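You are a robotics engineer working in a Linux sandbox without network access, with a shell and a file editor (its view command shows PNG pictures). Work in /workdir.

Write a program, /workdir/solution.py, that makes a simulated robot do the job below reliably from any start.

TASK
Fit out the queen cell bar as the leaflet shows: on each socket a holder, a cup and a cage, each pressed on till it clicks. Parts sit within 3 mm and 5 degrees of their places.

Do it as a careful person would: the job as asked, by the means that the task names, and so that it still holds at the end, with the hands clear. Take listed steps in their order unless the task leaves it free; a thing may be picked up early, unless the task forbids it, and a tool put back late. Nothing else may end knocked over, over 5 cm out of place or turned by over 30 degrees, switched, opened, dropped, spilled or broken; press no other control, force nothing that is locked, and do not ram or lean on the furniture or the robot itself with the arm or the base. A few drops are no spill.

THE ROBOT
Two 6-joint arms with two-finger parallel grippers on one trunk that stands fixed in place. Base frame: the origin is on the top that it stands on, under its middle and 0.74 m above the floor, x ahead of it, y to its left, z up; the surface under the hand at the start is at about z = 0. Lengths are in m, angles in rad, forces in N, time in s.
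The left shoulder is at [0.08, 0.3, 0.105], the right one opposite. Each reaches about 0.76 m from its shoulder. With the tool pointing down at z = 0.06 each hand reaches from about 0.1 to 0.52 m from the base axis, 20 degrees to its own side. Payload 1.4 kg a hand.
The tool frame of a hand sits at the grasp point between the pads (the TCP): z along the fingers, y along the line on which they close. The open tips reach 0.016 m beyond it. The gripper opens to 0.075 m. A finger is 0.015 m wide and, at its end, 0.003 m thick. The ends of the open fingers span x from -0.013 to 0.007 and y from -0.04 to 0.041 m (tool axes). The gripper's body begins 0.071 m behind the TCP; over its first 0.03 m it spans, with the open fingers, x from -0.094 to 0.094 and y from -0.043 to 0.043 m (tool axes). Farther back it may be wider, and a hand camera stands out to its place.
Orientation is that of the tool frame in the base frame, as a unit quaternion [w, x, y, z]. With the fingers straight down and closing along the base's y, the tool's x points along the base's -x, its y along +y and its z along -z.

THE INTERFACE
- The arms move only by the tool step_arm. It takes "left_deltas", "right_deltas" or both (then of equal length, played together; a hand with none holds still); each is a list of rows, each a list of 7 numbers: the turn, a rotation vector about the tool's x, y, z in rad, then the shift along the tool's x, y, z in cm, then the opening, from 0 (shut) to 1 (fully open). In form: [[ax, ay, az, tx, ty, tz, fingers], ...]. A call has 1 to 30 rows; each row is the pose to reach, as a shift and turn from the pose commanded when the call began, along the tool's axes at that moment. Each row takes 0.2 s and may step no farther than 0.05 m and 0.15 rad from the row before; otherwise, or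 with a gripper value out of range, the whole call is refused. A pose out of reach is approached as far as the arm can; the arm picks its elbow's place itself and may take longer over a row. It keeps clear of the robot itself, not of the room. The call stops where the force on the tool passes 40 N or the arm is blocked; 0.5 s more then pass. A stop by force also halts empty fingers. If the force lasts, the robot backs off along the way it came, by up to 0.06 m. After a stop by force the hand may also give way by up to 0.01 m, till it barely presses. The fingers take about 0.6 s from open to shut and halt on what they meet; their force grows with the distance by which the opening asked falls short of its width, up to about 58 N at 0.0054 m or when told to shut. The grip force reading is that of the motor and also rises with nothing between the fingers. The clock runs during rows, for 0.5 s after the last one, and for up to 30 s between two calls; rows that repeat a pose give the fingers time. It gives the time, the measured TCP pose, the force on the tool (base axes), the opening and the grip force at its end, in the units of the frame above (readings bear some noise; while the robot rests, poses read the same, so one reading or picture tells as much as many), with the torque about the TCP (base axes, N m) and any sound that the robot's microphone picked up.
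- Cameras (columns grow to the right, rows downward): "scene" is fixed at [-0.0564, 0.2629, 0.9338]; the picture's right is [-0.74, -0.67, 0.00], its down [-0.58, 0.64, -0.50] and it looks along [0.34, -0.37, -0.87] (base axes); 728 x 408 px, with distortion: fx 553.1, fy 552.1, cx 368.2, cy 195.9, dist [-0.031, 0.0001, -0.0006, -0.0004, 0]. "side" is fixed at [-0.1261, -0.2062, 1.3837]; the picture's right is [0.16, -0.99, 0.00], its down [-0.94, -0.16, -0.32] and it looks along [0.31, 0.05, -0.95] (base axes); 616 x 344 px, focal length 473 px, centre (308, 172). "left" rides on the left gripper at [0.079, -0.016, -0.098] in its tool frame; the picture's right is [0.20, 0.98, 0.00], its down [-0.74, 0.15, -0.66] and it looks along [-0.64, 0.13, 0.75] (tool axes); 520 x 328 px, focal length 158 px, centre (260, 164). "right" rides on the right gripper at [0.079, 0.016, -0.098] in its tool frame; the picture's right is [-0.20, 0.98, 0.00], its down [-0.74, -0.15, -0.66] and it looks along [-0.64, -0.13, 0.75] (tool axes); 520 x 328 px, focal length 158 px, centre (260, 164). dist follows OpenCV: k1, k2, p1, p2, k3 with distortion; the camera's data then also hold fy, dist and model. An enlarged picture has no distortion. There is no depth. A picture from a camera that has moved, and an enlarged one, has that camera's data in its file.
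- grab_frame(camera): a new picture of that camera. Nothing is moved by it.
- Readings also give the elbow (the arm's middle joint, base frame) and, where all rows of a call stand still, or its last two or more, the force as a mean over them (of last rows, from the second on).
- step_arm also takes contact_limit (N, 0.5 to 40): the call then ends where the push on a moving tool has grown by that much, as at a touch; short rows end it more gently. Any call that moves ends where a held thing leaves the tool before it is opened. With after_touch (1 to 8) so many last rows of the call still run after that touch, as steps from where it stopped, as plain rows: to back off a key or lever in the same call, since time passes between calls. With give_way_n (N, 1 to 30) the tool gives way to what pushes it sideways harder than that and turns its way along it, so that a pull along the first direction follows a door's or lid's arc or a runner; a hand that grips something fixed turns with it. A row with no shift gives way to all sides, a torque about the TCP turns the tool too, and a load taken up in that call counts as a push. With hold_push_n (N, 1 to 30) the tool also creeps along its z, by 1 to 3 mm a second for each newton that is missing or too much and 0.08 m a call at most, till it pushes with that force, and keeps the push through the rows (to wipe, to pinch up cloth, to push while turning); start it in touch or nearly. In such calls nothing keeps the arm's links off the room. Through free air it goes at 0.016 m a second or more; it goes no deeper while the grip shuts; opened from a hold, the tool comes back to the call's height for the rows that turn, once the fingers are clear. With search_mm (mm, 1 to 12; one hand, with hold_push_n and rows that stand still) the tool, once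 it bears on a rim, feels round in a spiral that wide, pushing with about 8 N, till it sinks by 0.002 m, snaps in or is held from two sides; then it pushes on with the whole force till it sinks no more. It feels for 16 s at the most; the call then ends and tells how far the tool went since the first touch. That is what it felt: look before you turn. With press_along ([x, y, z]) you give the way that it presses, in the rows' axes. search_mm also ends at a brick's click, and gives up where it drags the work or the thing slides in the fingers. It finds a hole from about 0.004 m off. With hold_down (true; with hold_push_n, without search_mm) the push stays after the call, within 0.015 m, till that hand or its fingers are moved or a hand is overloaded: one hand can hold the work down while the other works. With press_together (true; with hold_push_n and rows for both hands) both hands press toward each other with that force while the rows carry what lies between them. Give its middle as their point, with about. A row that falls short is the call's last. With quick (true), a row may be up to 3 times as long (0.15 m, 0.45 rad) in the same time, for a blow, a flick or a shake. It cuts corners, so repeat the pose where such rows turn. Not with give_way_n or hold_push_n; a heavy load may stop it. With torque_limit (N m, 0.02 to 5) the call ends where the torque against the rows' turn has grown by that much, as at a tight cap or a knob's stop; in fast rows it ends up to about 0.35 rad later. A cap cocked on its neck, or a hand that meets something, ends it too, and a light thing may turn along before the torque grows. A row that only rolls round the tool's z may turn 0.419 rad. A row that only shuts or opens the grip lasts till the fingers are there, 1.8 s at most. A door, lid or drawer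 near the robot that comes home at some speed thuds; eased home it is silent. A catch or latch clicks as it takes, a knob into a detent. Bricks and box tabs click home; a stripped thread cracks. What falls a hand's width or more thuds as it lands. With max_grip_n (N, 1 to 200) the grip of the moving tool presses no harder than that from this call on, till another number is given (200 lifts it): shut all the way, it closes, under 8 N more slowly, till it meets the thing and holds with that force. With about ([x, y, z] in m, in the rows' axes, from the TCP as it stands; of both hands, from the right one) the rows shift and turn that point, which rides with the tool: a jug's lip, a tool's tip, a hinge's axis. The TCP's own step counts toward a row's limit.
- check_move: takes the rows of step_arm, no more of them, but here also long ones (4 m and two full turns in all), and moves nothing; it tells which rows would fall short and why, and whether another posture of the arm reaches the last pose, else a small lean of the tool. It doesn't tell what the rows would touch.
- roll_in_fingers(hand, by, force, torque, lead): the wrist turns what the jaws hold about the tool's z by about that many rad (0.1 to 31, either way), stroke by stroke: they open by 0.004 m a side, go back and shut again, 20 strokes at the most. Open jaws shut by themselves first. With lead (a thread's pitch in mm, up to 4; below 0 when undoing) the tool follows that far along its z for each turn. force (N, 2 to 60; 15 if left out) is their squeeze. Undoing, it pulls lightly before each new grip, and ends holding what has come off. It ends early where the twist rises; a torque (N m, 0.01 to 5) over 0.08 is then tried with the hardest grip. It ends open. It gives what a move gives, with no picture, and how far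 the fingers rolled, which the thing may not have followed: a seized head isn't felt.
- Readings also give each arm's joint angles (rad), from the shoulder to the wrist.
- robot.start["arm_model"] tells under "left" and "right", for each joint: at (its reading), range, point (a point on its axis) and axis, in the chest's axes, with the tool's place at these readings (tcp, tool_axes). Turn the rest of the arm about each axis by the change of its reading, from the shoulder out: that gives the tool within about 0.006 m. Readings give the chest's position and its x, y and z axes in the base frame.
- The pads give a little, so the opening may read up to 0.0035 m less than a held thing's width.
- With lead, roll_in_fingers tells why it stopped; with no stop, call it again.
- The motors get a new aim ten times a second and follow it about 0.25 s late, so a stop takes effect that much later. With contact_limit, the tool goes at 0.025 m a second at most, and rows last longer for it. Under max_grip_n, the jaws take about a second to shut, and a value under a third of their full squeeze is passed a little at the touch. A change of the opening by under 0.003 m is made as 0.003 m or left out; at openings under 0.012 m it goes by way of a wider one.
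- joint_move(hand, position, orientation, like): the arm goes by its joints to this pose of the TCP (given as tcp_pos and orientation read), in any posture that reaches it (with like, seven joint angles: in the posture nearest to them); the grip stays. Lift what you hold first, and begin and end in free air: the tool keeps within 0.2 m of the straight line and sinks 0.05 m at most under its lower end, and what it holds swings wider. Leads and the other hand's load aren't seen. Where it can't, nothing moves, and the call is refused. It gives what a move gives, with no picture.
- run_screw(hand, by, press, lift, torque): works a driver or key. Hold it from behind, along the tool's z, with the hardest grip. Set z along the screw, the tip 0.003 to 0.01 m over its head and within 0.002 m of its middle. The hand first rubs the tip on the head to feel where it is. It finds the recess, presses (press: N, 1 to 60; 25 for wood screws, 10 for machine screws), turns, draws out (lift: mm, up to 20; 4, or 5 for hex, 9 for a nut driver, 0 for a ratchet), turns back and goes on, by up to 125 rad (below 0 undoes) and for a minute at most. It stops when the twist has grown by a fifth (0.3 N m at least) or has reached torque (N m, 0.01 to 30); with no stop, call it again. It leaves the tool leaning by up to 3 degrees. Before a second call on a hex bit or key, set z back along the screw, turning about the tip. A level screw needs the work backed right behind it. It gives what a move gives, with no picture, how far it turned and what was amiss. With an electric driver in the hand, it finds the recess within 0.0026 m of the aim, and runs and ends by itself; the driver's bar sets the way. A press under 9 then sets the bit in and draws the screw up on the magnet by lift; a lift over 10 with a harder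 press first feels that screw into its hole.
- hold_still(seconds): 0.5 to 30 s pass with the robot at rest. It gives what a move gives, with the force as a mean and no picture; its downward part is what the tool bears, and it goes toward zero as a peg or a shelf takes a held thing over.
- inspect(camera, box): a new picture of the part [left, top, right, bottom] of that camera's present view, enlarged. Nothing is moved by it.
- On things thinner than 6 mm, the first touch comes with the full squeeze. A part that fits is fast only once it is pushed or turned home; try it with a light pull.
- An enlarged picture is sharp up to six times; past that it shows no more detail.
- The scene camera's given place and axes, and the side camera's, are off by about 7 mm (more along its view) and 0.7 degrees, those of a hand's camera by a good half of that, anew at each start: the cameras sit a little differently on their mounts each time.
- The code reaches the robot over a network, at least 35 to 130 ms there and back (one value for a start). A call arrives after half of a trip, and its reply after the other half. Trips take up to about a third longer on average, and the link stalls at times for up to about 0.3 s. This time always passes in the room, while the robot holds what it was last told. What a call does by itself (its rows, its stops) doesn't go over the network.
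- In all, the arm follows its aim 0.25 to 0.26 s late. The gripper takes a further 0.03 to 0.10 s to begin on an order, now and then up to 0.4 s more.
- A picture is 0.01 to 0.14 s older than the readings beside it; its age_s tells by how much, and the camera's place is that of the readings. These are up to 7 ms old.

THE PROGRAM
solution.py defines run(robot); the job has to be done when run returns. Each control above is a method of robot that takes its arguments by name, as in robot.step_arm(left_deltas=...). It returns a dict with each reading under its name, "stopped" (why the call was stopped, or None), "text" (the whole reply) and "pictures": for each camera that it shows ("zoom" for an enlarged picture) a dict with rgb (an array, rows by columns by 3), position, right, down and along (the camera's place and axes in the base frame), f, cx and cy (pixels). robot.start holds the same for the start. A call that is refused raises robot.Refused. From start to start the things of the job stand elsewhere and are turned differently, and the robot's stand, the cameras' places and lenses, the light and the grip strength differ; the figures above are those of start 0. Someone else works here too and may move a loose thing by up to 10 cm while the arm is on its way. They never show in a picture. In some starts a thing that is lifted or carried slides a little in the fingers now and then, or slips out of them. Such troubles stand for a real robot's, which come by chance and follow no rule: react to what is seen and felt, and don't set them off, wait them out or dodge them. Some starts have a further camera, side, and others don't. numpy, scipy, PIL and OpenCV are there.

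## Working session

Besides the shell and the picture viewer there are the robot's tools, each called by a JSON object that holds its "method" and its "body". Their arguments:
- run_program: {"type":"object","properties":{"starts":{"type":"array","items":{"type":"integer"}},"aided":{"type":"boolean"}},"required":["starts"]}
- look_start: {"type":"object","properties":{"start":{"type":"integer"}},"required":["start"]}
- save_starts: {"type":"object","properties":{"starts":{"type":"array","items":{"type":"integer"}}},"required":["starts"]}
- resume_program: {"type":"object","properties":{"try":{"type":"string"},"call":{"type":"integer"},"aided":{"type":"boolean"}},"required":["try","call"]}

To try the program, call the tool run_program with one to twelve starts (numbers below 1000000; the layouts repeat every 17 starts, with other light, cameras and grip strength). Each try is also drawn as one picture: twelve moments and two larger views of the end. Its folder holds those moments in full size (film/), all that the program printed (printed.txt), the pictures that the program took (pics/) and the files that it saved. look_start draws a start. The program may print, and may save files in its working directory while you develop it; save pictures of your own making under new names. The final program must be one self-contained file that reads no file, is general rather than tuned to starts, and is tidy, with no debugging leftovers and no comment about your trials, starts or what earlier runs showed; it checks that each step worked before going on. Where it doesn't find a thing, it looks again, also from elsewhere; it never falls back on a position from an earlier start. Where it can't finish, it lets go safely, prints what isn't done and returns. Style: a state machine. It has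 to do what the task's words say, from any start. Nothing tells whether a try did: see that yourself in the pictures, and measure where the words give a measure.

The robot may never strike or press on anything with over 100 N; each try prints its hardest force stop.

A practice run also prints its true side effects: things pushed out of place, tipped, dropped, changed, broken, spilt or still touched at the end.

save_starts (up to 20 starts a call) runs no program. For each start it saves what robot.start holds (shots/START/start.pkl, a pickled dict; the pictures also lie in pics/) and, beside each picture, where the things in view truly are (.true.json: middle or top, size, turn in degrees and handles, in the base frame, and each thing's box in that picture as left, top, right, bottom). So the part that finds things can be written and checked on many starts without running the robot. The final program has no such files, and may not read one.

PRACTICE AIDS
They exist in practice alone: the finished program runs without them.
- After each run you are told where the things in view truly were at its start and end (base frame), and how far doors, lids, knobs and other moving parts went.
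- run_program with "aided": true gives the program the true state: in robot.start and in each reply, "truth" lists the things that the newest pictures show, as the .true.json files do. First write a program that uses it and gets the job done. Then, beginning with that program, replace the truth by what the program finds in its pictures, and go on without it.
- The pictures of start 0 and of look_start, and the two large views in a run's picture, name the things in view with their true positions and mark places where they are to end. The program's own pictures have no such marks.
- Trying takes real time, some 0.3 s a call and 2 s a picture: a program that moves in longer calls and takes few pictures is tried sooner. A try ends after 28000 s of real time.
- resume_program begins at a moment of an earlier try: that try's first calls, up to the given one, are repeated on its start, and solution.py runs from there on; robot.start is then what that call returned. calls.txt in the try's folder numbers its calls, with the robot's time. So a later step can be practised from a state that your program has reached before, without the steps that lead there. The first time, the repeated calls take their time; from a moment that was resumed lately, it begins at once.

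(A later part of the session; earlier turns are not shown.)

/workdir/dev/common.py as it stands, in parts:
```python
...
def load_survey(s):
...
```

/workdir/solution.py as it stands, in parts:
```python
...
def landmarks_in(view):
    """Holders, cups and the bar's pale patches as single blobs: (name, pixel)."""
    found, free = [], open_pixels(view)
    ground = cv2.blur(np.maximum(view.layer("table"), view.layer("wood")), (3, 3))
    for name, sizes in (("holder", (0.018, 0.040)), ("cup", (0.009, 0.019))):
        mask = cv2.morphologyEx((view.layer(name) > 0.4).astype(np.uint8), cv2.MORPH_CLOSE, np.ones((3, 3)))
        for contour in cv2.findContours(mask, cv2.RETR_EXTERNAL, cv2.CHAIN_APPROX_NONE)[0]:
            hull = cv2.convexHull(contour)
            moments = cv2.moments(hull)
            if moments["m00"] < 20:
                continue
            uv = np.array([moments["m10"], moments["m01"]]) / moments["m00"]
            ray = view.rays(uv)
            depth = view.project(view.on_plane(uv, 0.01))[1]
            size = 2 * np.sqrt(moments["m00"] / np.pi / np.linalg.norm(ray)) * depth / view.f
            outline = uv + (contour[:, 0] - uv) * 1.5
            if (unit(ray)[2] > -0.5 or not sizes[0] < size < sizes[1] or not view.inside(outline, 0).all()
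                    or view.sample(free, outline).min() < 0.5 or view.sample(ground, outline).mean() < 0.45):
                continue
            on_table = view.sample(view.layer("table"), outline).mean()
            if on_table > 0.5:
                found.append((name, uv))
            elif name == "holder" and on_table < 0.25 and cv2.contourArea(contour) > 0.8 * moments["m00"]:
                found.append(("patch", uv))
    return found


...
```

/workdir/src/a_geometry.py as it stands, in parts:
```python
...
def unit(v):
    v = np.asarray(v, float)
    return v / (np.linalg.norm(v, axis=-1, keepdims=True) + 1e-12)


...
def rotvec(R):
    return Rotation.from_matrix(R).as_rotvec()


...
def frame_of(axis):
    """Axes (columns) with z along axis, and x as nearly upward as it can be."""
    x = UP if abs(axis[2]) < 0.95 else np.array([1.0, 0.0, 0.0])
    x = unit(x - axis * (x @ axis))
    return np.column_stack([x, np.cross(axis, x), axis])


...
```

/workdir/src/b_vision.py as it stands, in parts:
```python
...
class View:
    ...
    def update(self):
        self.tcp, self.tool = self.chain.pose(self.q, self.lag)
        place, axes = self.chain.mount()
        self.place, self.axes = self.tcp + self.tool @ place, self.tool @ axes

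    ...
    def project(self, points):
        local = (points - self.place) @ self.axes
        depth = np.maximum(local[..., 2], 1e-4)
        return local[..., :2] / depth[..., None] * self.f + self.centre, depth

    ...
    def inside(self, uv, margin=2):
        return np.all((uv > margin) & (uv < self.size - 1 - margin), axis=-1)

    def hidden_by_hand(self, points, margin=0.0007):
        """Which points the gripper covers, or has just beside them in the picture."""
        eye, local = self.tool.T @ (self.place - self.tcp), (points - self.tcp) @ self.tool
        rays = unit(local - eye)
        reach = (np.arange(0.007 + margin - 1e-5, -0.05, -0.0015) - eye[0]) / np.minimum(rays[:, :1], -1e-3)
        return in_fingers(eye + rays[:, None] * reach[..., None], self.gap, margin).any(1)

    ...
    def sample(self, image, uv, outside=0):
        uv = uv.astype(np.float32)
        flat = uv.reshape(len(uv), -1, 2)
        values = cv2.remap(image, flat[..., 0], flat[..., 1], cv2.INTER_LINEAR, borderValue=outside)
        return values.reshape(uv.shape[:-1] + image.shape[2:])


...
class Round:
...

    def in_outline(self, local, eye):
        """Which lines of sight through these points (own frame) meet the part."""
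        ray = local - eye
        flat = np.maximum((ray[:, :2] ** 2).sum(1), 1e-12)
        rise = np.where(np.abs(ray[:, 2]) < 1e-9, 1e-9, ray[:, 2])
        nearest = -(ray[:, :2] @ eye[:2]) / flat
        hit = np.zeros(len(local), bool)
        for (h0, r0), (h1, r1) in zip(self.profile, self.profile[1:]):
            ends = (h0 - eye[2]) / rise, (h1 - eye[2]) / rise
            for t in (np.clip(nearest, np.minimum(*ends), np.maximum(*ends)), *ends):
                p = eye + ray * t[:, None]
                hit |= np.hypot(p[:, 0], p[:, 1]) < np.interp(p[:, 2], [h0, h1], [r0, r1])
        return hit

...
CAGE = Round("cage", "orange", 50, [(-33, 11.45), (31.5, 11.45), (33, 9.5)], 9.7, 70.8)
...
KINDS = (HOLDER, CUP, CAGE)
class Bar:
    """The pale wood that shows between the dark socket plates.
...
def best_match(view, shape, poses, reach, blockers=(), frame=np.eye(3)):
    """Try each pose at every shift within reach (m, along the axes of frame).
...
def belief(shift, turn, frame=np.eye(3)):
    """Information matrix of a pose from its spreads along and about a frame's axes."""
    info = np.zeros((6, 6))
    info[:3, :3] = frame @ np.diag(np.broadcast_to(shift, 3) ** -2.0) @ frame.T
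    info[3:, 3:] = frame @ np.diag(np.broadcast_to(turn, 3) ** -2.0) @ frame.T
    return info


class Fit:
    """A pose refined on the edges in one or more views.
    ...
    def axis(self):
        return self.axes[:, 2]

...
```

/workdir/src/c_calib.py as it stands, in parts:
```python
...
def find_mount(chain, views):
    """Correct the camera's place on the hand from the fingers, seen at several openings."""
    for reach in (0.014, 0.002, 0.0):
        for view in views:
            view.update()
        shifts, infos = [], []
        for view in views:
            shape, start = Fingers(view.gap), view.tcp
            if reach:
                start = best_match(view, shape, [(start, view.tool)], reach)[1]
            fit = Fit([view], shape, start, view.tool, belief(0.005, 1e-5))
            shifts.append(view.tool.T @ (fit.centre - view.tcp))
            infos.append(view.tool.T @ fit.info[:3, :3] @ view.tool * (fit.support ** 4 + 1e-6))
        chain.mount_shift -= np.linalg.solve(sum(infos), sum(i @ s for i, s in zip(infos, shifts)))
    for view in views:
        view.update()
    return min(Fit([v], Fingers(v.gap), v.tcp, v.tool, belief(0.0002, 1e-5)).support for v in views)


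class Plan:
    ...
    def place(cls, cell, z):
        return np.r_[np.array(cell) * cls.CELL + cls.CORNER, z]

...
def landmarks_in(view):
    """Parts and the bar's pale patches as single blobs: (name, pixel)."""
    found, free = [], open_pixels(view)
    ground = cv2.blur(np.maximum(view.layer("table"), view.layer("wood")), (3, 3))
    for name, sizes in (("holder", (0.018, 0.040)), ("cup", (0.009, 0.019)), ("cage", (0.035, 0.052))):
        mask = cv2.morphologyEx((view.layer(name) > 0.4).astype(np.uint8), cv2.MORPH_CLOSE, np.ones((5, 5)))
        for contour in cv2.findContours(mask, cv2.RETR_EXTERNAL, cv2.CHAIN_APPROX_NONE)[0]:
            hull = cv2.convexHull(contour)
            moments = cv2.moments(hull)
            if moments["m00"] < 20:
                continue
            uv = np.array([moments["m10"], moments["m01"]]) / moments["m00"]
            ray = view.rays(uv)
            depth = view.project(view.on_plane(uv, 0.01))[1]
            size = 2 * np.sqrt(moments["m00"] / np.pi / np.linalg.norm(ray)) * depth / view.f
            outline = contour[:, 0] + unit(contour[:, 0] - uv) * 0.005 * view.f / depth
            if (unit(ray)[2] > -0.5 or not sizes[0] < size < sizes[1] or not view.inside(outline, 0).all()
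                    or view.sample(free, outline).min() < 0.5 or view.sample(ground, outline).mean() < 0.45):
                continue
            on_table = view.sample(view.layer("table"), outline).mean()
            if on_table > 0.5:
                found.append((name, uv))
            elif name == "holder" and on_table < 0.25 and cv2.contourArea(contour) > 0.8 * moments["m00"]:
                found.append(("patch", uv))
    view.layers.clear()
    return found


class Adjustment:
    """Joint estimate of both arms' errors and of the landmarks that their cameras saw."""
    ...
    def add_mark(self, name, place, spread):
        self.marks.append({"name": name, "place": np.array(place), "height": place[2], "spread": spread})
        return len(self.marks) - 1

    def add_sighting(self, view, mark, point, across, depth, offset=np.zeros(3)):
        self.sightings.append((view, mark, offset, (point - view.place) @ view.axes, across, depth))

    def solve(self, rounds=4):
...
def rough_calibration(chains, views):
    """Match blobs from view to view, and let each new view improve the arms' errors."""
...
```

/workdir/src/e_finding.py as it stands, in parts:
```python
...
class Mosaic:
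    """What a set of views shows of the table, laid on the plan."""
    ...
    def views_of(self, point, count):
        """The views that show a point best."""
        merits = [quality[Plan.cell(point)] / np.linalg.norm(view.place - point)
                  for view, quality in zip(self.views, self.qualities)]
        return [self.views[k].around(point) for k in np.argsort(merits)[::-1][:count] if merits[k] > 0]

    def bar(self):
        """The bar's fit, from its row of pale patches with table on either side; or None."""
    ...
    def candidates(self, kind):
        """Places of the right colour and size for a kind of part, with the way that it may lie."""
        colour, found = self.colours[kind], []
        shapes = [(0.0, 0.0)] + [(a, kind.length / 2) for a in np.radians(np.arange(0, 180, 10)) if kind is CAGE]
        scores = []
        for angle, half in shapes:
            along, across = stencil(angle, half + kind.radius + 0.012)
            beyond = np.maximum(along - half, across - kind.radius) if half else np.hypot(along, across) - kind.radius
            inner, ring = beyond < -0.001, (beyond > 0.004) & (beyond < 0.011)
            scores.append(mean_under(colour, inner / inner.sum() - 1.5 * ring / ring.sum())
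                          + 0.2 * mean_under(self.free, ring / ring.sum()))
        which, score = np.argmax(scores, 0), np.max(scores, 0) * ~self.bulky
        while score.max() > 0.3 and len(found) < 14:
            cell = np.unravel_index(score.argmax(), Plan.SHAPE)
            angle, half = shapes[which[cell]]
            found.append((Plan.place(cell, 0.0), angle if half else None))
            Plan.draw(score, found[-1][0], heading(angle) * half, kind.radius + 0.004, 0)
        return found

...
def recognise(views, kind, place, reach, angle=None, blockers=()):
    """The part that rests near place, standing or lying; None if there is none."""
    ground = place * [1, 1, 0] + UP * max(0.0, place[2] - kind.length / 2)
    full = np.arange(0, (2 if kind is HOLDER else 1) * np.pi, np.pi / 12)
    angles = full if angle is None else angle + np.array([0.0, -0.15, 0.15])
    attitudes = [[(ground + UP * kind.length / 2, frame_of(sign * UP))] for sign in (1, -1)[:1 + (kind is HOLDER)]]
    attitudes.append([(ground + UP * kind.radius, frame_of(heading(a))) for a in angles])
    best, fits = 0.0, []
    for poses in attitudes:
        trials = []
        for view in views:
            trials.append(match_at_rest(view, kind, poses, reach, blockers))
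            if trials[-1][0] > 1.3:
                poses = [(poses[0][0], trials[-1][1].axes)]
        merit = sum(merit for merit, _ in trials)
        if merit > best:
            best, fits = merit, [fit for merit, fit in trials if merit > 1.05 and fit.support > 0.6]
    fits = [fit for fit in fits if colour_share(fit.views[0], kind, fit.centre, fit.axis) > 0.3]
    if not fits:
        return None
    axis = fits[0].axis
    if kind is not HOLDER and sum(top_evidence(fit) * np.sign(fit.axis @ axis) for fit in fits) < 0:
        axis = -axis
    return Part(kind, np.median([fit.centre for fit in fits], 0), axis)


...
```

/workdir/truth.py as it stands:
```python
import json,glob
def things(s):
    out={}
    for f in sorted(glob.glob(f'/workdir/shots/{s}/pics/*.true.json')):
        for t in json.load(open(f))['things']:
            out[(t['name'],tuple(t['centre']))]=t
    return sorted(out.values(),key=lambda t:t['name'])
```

View /workdir/v/a.png

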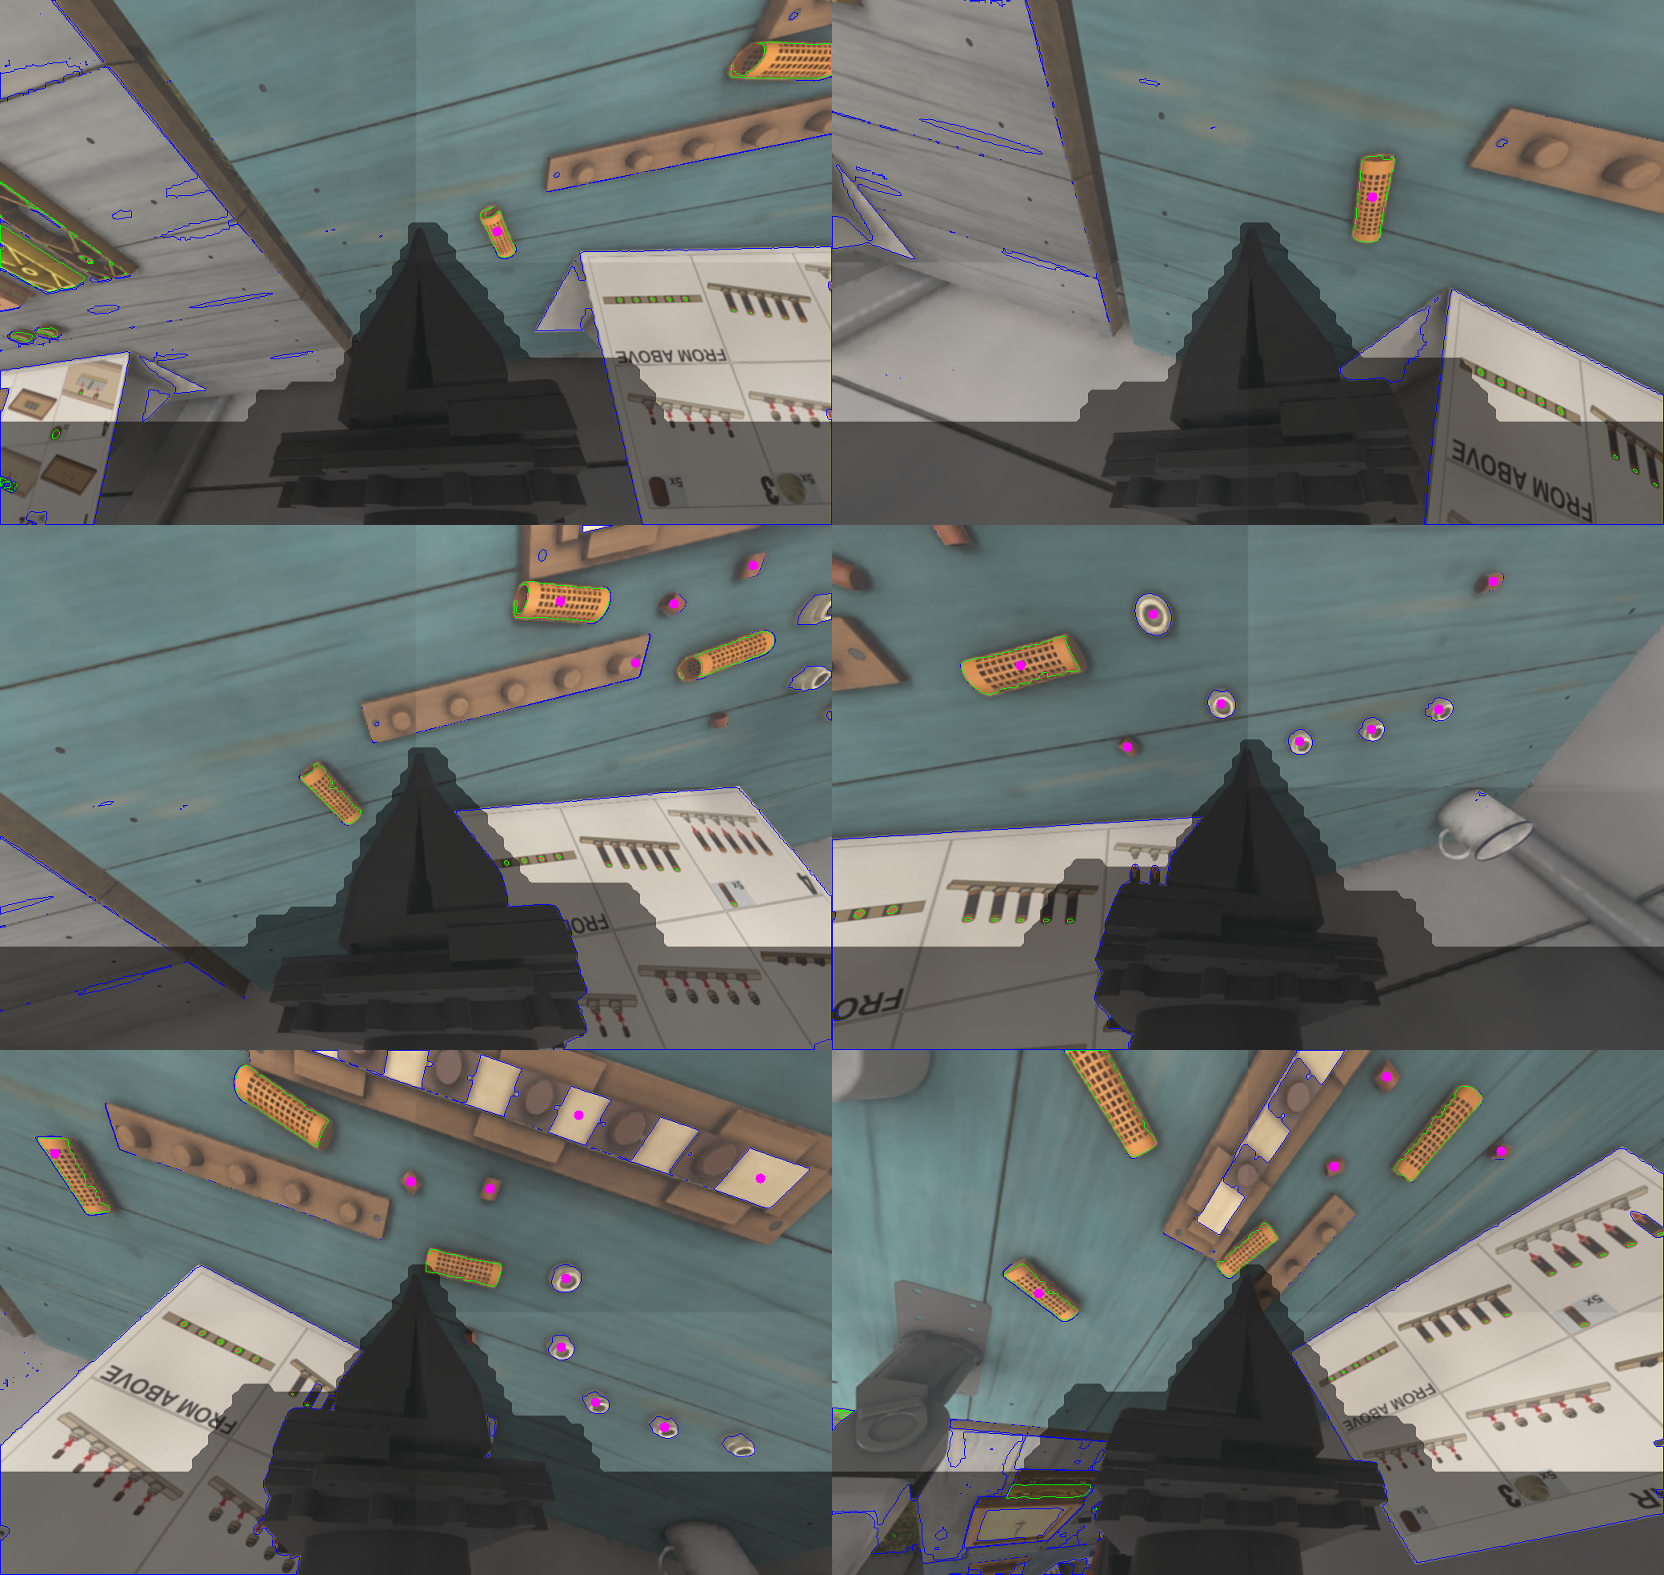

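```bash
cd /workdir && python3 - <<'E'
s=open('/workdir/src/c_calib.py').read()
s=s.replace('''        for contour in cv2.findContours(mask,''','''        mask = cv2.morphologyEx(mask, cv2.MORPH_OPEN, np.ones((3, 3)))
        for contour in cv2.findContours(mask,''')
s=s.replace('''(("holder", (0.018, 0.040)), ("cup", (0.009, 0.019)), ("cage", (0.035, 0.052))):''','''(("holder", (0.018, 0.040)), ("cup", (0.009, 0.019)), ("cage", (0.033, 0.052))):''')
s=s.replace('outline = contour[:, 0] + unit(contour[:, 0] - uv) * 0.005 * view.f / depth','outline = uv + (contour[:, 0] - uv) * 1.5')
s=s.replace('''            if (unit(ray)[2] > -0.5 or not sizes[0] < size < sizes[1] or not view.inside(outline, 0).all()
                    or view.sample(free, outline).min() < 0.5 or view.sample(ground, outline).mean() < 0.45):''','''            if (unit(ray)[2] > -0.5 or not sizes[0] < size < sizes[1] or not view.inside(contour[:, 0], 4).all()
                    or view.sample(free, contour[:, 0]).min() < 0.5 or view.sample(ground, outline).mean() < 0.45):''')
s=s.replace("if on_table > 0.5:","if on_table > (0.3 if name == \"cage\" else 0.5):")
s=s.replace('''    for view in views:
        view.update()
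    return adjustment''','''    for view in views:
        view.update()''')
open('/workdir/src/c_calib.py','w').write(s)
s=open('/workdir/src/e_finding.py').read()
s=s.replace('''        merit = sum(merit for merit, _ in trials)
''','''        merit = sum(merit for merit, _ in trials) * (0.92 if poses[0][1][2, 2] < -0.5 else 1.0)
''')
s=s.replace("while score.max() > 0.3 and len(found) < 14:","while score.max() > 0.3 and len(found) < 12:")
s+='''

def fine_calibration(chains, mosaic, bar, parts):
    """Improve the arms' errors, and the places of the bar and the parts, on their edges in every view."""
    adjustment = Adjustment(chains)
    for part in parts:
        rest = part.kind.lowest(part.axis)
        mark = adjustment.add_mark(part.kind.name, np.r_[part.centre[:2], rest], 0.004 if part.kind is CAGE else 0.001)
        for view in mosaic.views_of(part.centre, 8):
            score, centre, axes = best_match(view, part.kind, [(part.centre, frame_of(part.axis))], [0.014, 0.014, 0.004])
            fit = Fit([view], part.kind, centre, axes, belief(0.006, 0.06))
            if score > 0.35 and fit.support > 0.8:
                adjustment.add_sighting(view, mark, fit.centre, 0.003, 0.03 if part.kind is CAGE else 1.0)
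    sockets = bar.centre + np.outer(Bar.SOCKETS, bar.axes[:, 0])
    marks = [adjustment.add_mark("socket", np.r_[place[:2], Bar.TOP], 0.0005) for place in sockets]
    for view in mosaic.views:
        shown = view.inside(view.project(sockets)[0], 20) & ~view.hidden_by_hand(sockets)
        shown &= unit(sockets - view.place)[:, 2] < -0.55
        if shown.sum() > 1:
            score, centre, axes = best_match(view, Bar(), [(bar.centre, bar.axes)], [0.014, 0.014, 0.008])
            fit = Fit([view], Bar(), centre, axes, belief(0.006, 0.02), reach=0.003)
            for k in np.flatnonzero(shown & (score > 0.3) & (fit.support > 0.6)):
                adjustment.add_sighting(view, marks[k], fit.centre + fit.axes[:, 0] * Bar.SOCKETS[k], 0.003, 0.02)
        view.layers.clear()
    adjustment.solve(5)
    for view in mosaic.views:
        view.update()
    for part, mark in zip(parts, adjustment.marks):
        part.centre = mark["place"]
    return adjustment
'''
open('/workdir/src/e_finding.py','w').write(s)
s=open('/workdir/src/b_vision.py').read()
s=s.replace('''    def in_outline(self, local, eye):''','''    def lowest(self, axis):
        """How far the part reaches below its middle."""
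        rise = np.abs(axis[..., 2])
        return rise * self.length / 2 + np.sqrt(np.maximum(1 - rise ** 2, 0)) * self.radius

    def in_outline(self, local, eye):''')
open('/workdir/src/b_vision.py','w').write(s)
E
cd dev && cat > t8.py <<'E'
from common import *
import resource
ims=[]
def main():
  for s in map(int,sys.argv[1:]):
    chains,views,gv=load_survey(s)
    for h,ch in chains.items(): find_mount(ch,gv[h])
    t=time.time();rough_calibration(list(chains.values()),views)
    t1=time.time();M=Mosaic(views);b=M.bar();t2=time.time();T=things(s)
    parts=[p for k in KINDS for p in M.parts(k,b)];t3=time.time()
    adj=fine_calibration(list(chains.values()),M,b,parts);t4=time.time();M=Mosaic(views);b=M.bar()
    print(s,'bar',b.centre*1e3,np.degrees(rotvec(b.axes)),'%.2f'%b.support,'t %.1f %.1f %.1f %.1f'%(t1-t,t2-t1,t3-t2,t4-t3),{n:sum(adj.marks[x[1]]['name']==n for x in adj.sightings) for n in('holder','cup','cage','socket')},np.median(np.abs(adj.misses),0))
    for kind in KINDS:
        X=np.array([t['centre'] for t in T if t['name'].endswith(kind.name)]);e=[]
        for f in parts:
          if f.kind is kind:
            d=X-f.centre;d=d[np.linalg.norm(d,axis=1).argmin()]
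            e.append('(%.0f,%.0f,%.0f|%.1f)'%(*d*1e3,f.axis[2]))
        print('  ',kind.name,*e)
  print(resource.getrusage(0).ru_maxrss/1e3)
main()
E
python3 t8.py 0 1 3 4 7 11 14 15
```

```text
0 bar [ 224.06 -179.48   25.  ] [  0.12   0.16 -89.85] 0.76 t 2.1 2.5 4.6 1.8 {'holder': 24, 'cup': 32, 'cage': 29, 'socket': 26} [0.32 0.42 0.02]
   holder (12,-2,-0|1.0) (12,-1,0|1.0) (12,-3,-0|1.0) (13,-2,0|1.0) (15,-4,-0|1.0)
   cup (12,-2,-2|0.0) (11,-1,-1|0.0) (12,-2,0|0.0) (12,-2,1|0.0) (12,-2,1|0.0)
   cage (9,-1,0|-0.0) (11,-2,2|-0.0) (11,-1,1|0.0) (12,-3,-0|0.1) (12,-1,1|0.0)
1 bar [ 245.53 -180.16   24.75] [  0.11   0.13 -89.71] 0.81 t 2.1 2.5 5.4 2.8 {'holder': 35, 'cup': 35, 'cage': 26, 'socket': 29} [0.27 0.37 0.02]
   holder (-10,-1,-0|1.0) (-9,-1,-0|1.0) (-9,-1,-0|1.0) (-9,-2,-0|1.0) (-9,-1,0|1.0)
   cup (-8,-1,-0|-0.1) (-9,-0,0|-0.0) (-11,-1,0|0.0) (-10,-1,0|-0.0) (-7,-2,0|0.0)
   cage (-11,-1,1|0.0) (-10,-2,0|0.0) (-12,-1,0|-0.1) (-10,-0,-1|-0.1) (-10,-0,-3|1.0)
3 bar [ 135.64 -229.25   24.41] [  0.07   0.15 -90.22] 0.85 t 2.1 2.6 5.9 1.9 {'holder': 29, 'cup': 37, 'cage': 17, 'socket': 11} [0.21 0.22 0.01]
   holder (0,-0,0|1.0) (-1,-0,0|1.0) (-1,-1,-1|1.0) (-1,-2,-1|1.0) (-1,-0,0|1.0)
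   cup (1,-1,1|-0.0) (-1,-1,-0|-0.0) (-1,-0,-0|-0.0) (-1,-0,-0|-0.0) (-2,-1,-0|-0.0)
   cage (-1,-0,-3|-0.2) (-0,0,2|-0.1) (-0,-0,0|0.0) (1,1,-2|-0.1) (-2,-0,0|-0.0)
4 bar [ 219.49 -183.33   24.02] [  0.06   0.08 -90.2 ] 0.82 t 2.3 2.9 5.1 2.1 {'holder': 25, 'cup': 38, 'cage': 20, 'socket': 27} [0.33 0.29 0.02]
   holder (14,3,-1|1.0) (15,4,-2|1.0) (16,4,0|1.0) (18,5,1|1.0) (18,5,1|1.0)
   cup (14,4,-0|0.0) (15,5,0|-0.0) (16,4,-0|-0.0) (17,3,0|0.0) (17,4,1|0.0)
   cage (17,3,-2|-0.0) (17,3,1|0.0) (16,4,3|-0.0) (16,7,2|0.0) (16,4,-0|0.1)
7 bar [237.25 167.13  24.76] [ -0.13  -0.19 -90.33] 0.83 t 1.9 2.7 6.2 1.9 {'holder': 23, 'cup': 24, 'cage': 34, 'socket': 27} [0.33 0.37 0.06]
   holder (-3,3,0|1.0) (-3,3,0|1.0) (-2,5,1|1.0) (-3,5,0|1.0) (-4,6,0|1.0)
   cup (-2,4,-0|-0.0) (-4,4,0|0.0) (-2,3,-0|-0.0) (-5,1,0|-0.0) (-1,4,1|-0.0)
   cage (1,4,2|-0.0) (-2,5,1|-0.0) (-1,4,-0|-0.0) (1,4,-2|0.0) (-0,2,-1|0.1)
11 bar [ 234.82 -225.86   24.35] [ -0.06   0.04 -89.45] 0.77 t 2.2 2.5 4.4 2.2 {'holder': 29, 'cup': 36, 'cage': 27, 'socket': 25} [0.32 0.39 0.02]
   holder (1,-5,0|1.0) (3,-4,-1|1.0) (3,-4,-1|1.0) (2,-4,-1|1.0) (5,-5,0|1.0)
   cup (125,43,0|-0.0) (1,-4,0|0.0) (5,-6,0|0.0) (2,-6,1|0.0) (0,-6,1|0.0)
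   cage (-2,-6,2|-0.0) (1,-5,1|-0.0) (1,-6,3|0.0) (1,-5,2|0.0)
14 bar [184.21  23.27  24.26] [  0.17   0.19 -89.72] 0.93 t 2.2 2.5 5.7 2.1 {'holder': 28, 'cup': 33, 'cage': 28, 'socket': 30} [0.3  0.31 0.03]
   holder (0,-3,-0|1.0) (1,-4,0|1.0) (0,-3,0|1.0) (1,-4,0|1.0) (1,-3,0|1.0)
   cup (1,-4,0|0.0) (2,-5,-0|-0.0) (1,-4,1|-0.1) (1,-5,1|-0.0) (1,-5,-0|0.0)
   cage (0,-4,2|-0.0) (-0,-3,-0|0.1) (0,-3,1|-0.0) (0,-3,1|-0.1) (-0,-4,1|0.0)
15 bar [ 183.91 -135.92   24.31] [  0.25   0.28 -90.55] 0.88 t 2.2 2.6 5.1 1.8 {'holder': 28, 'cup': 30, 'cage': 28, 'socket': 23} [0.28 0.25 0.02]
   holder (-1,6,-0|1.0) (1,7,0|1.0) (-2,6,0|1.0) (2,8,1|1.0)
   cup (-2,5,-1|0.0) (1,6,-0|0.1) (-0,7,0|-0.0) (4,4,-0|-0.0) (1,8,1|-0.0)
   cage (4,9,3|-0.0) (1,7,2|-0.0) (3,7,3|-0.0) (0,7,1|-0.0) (1,7,1|-0.0)
371.856
```

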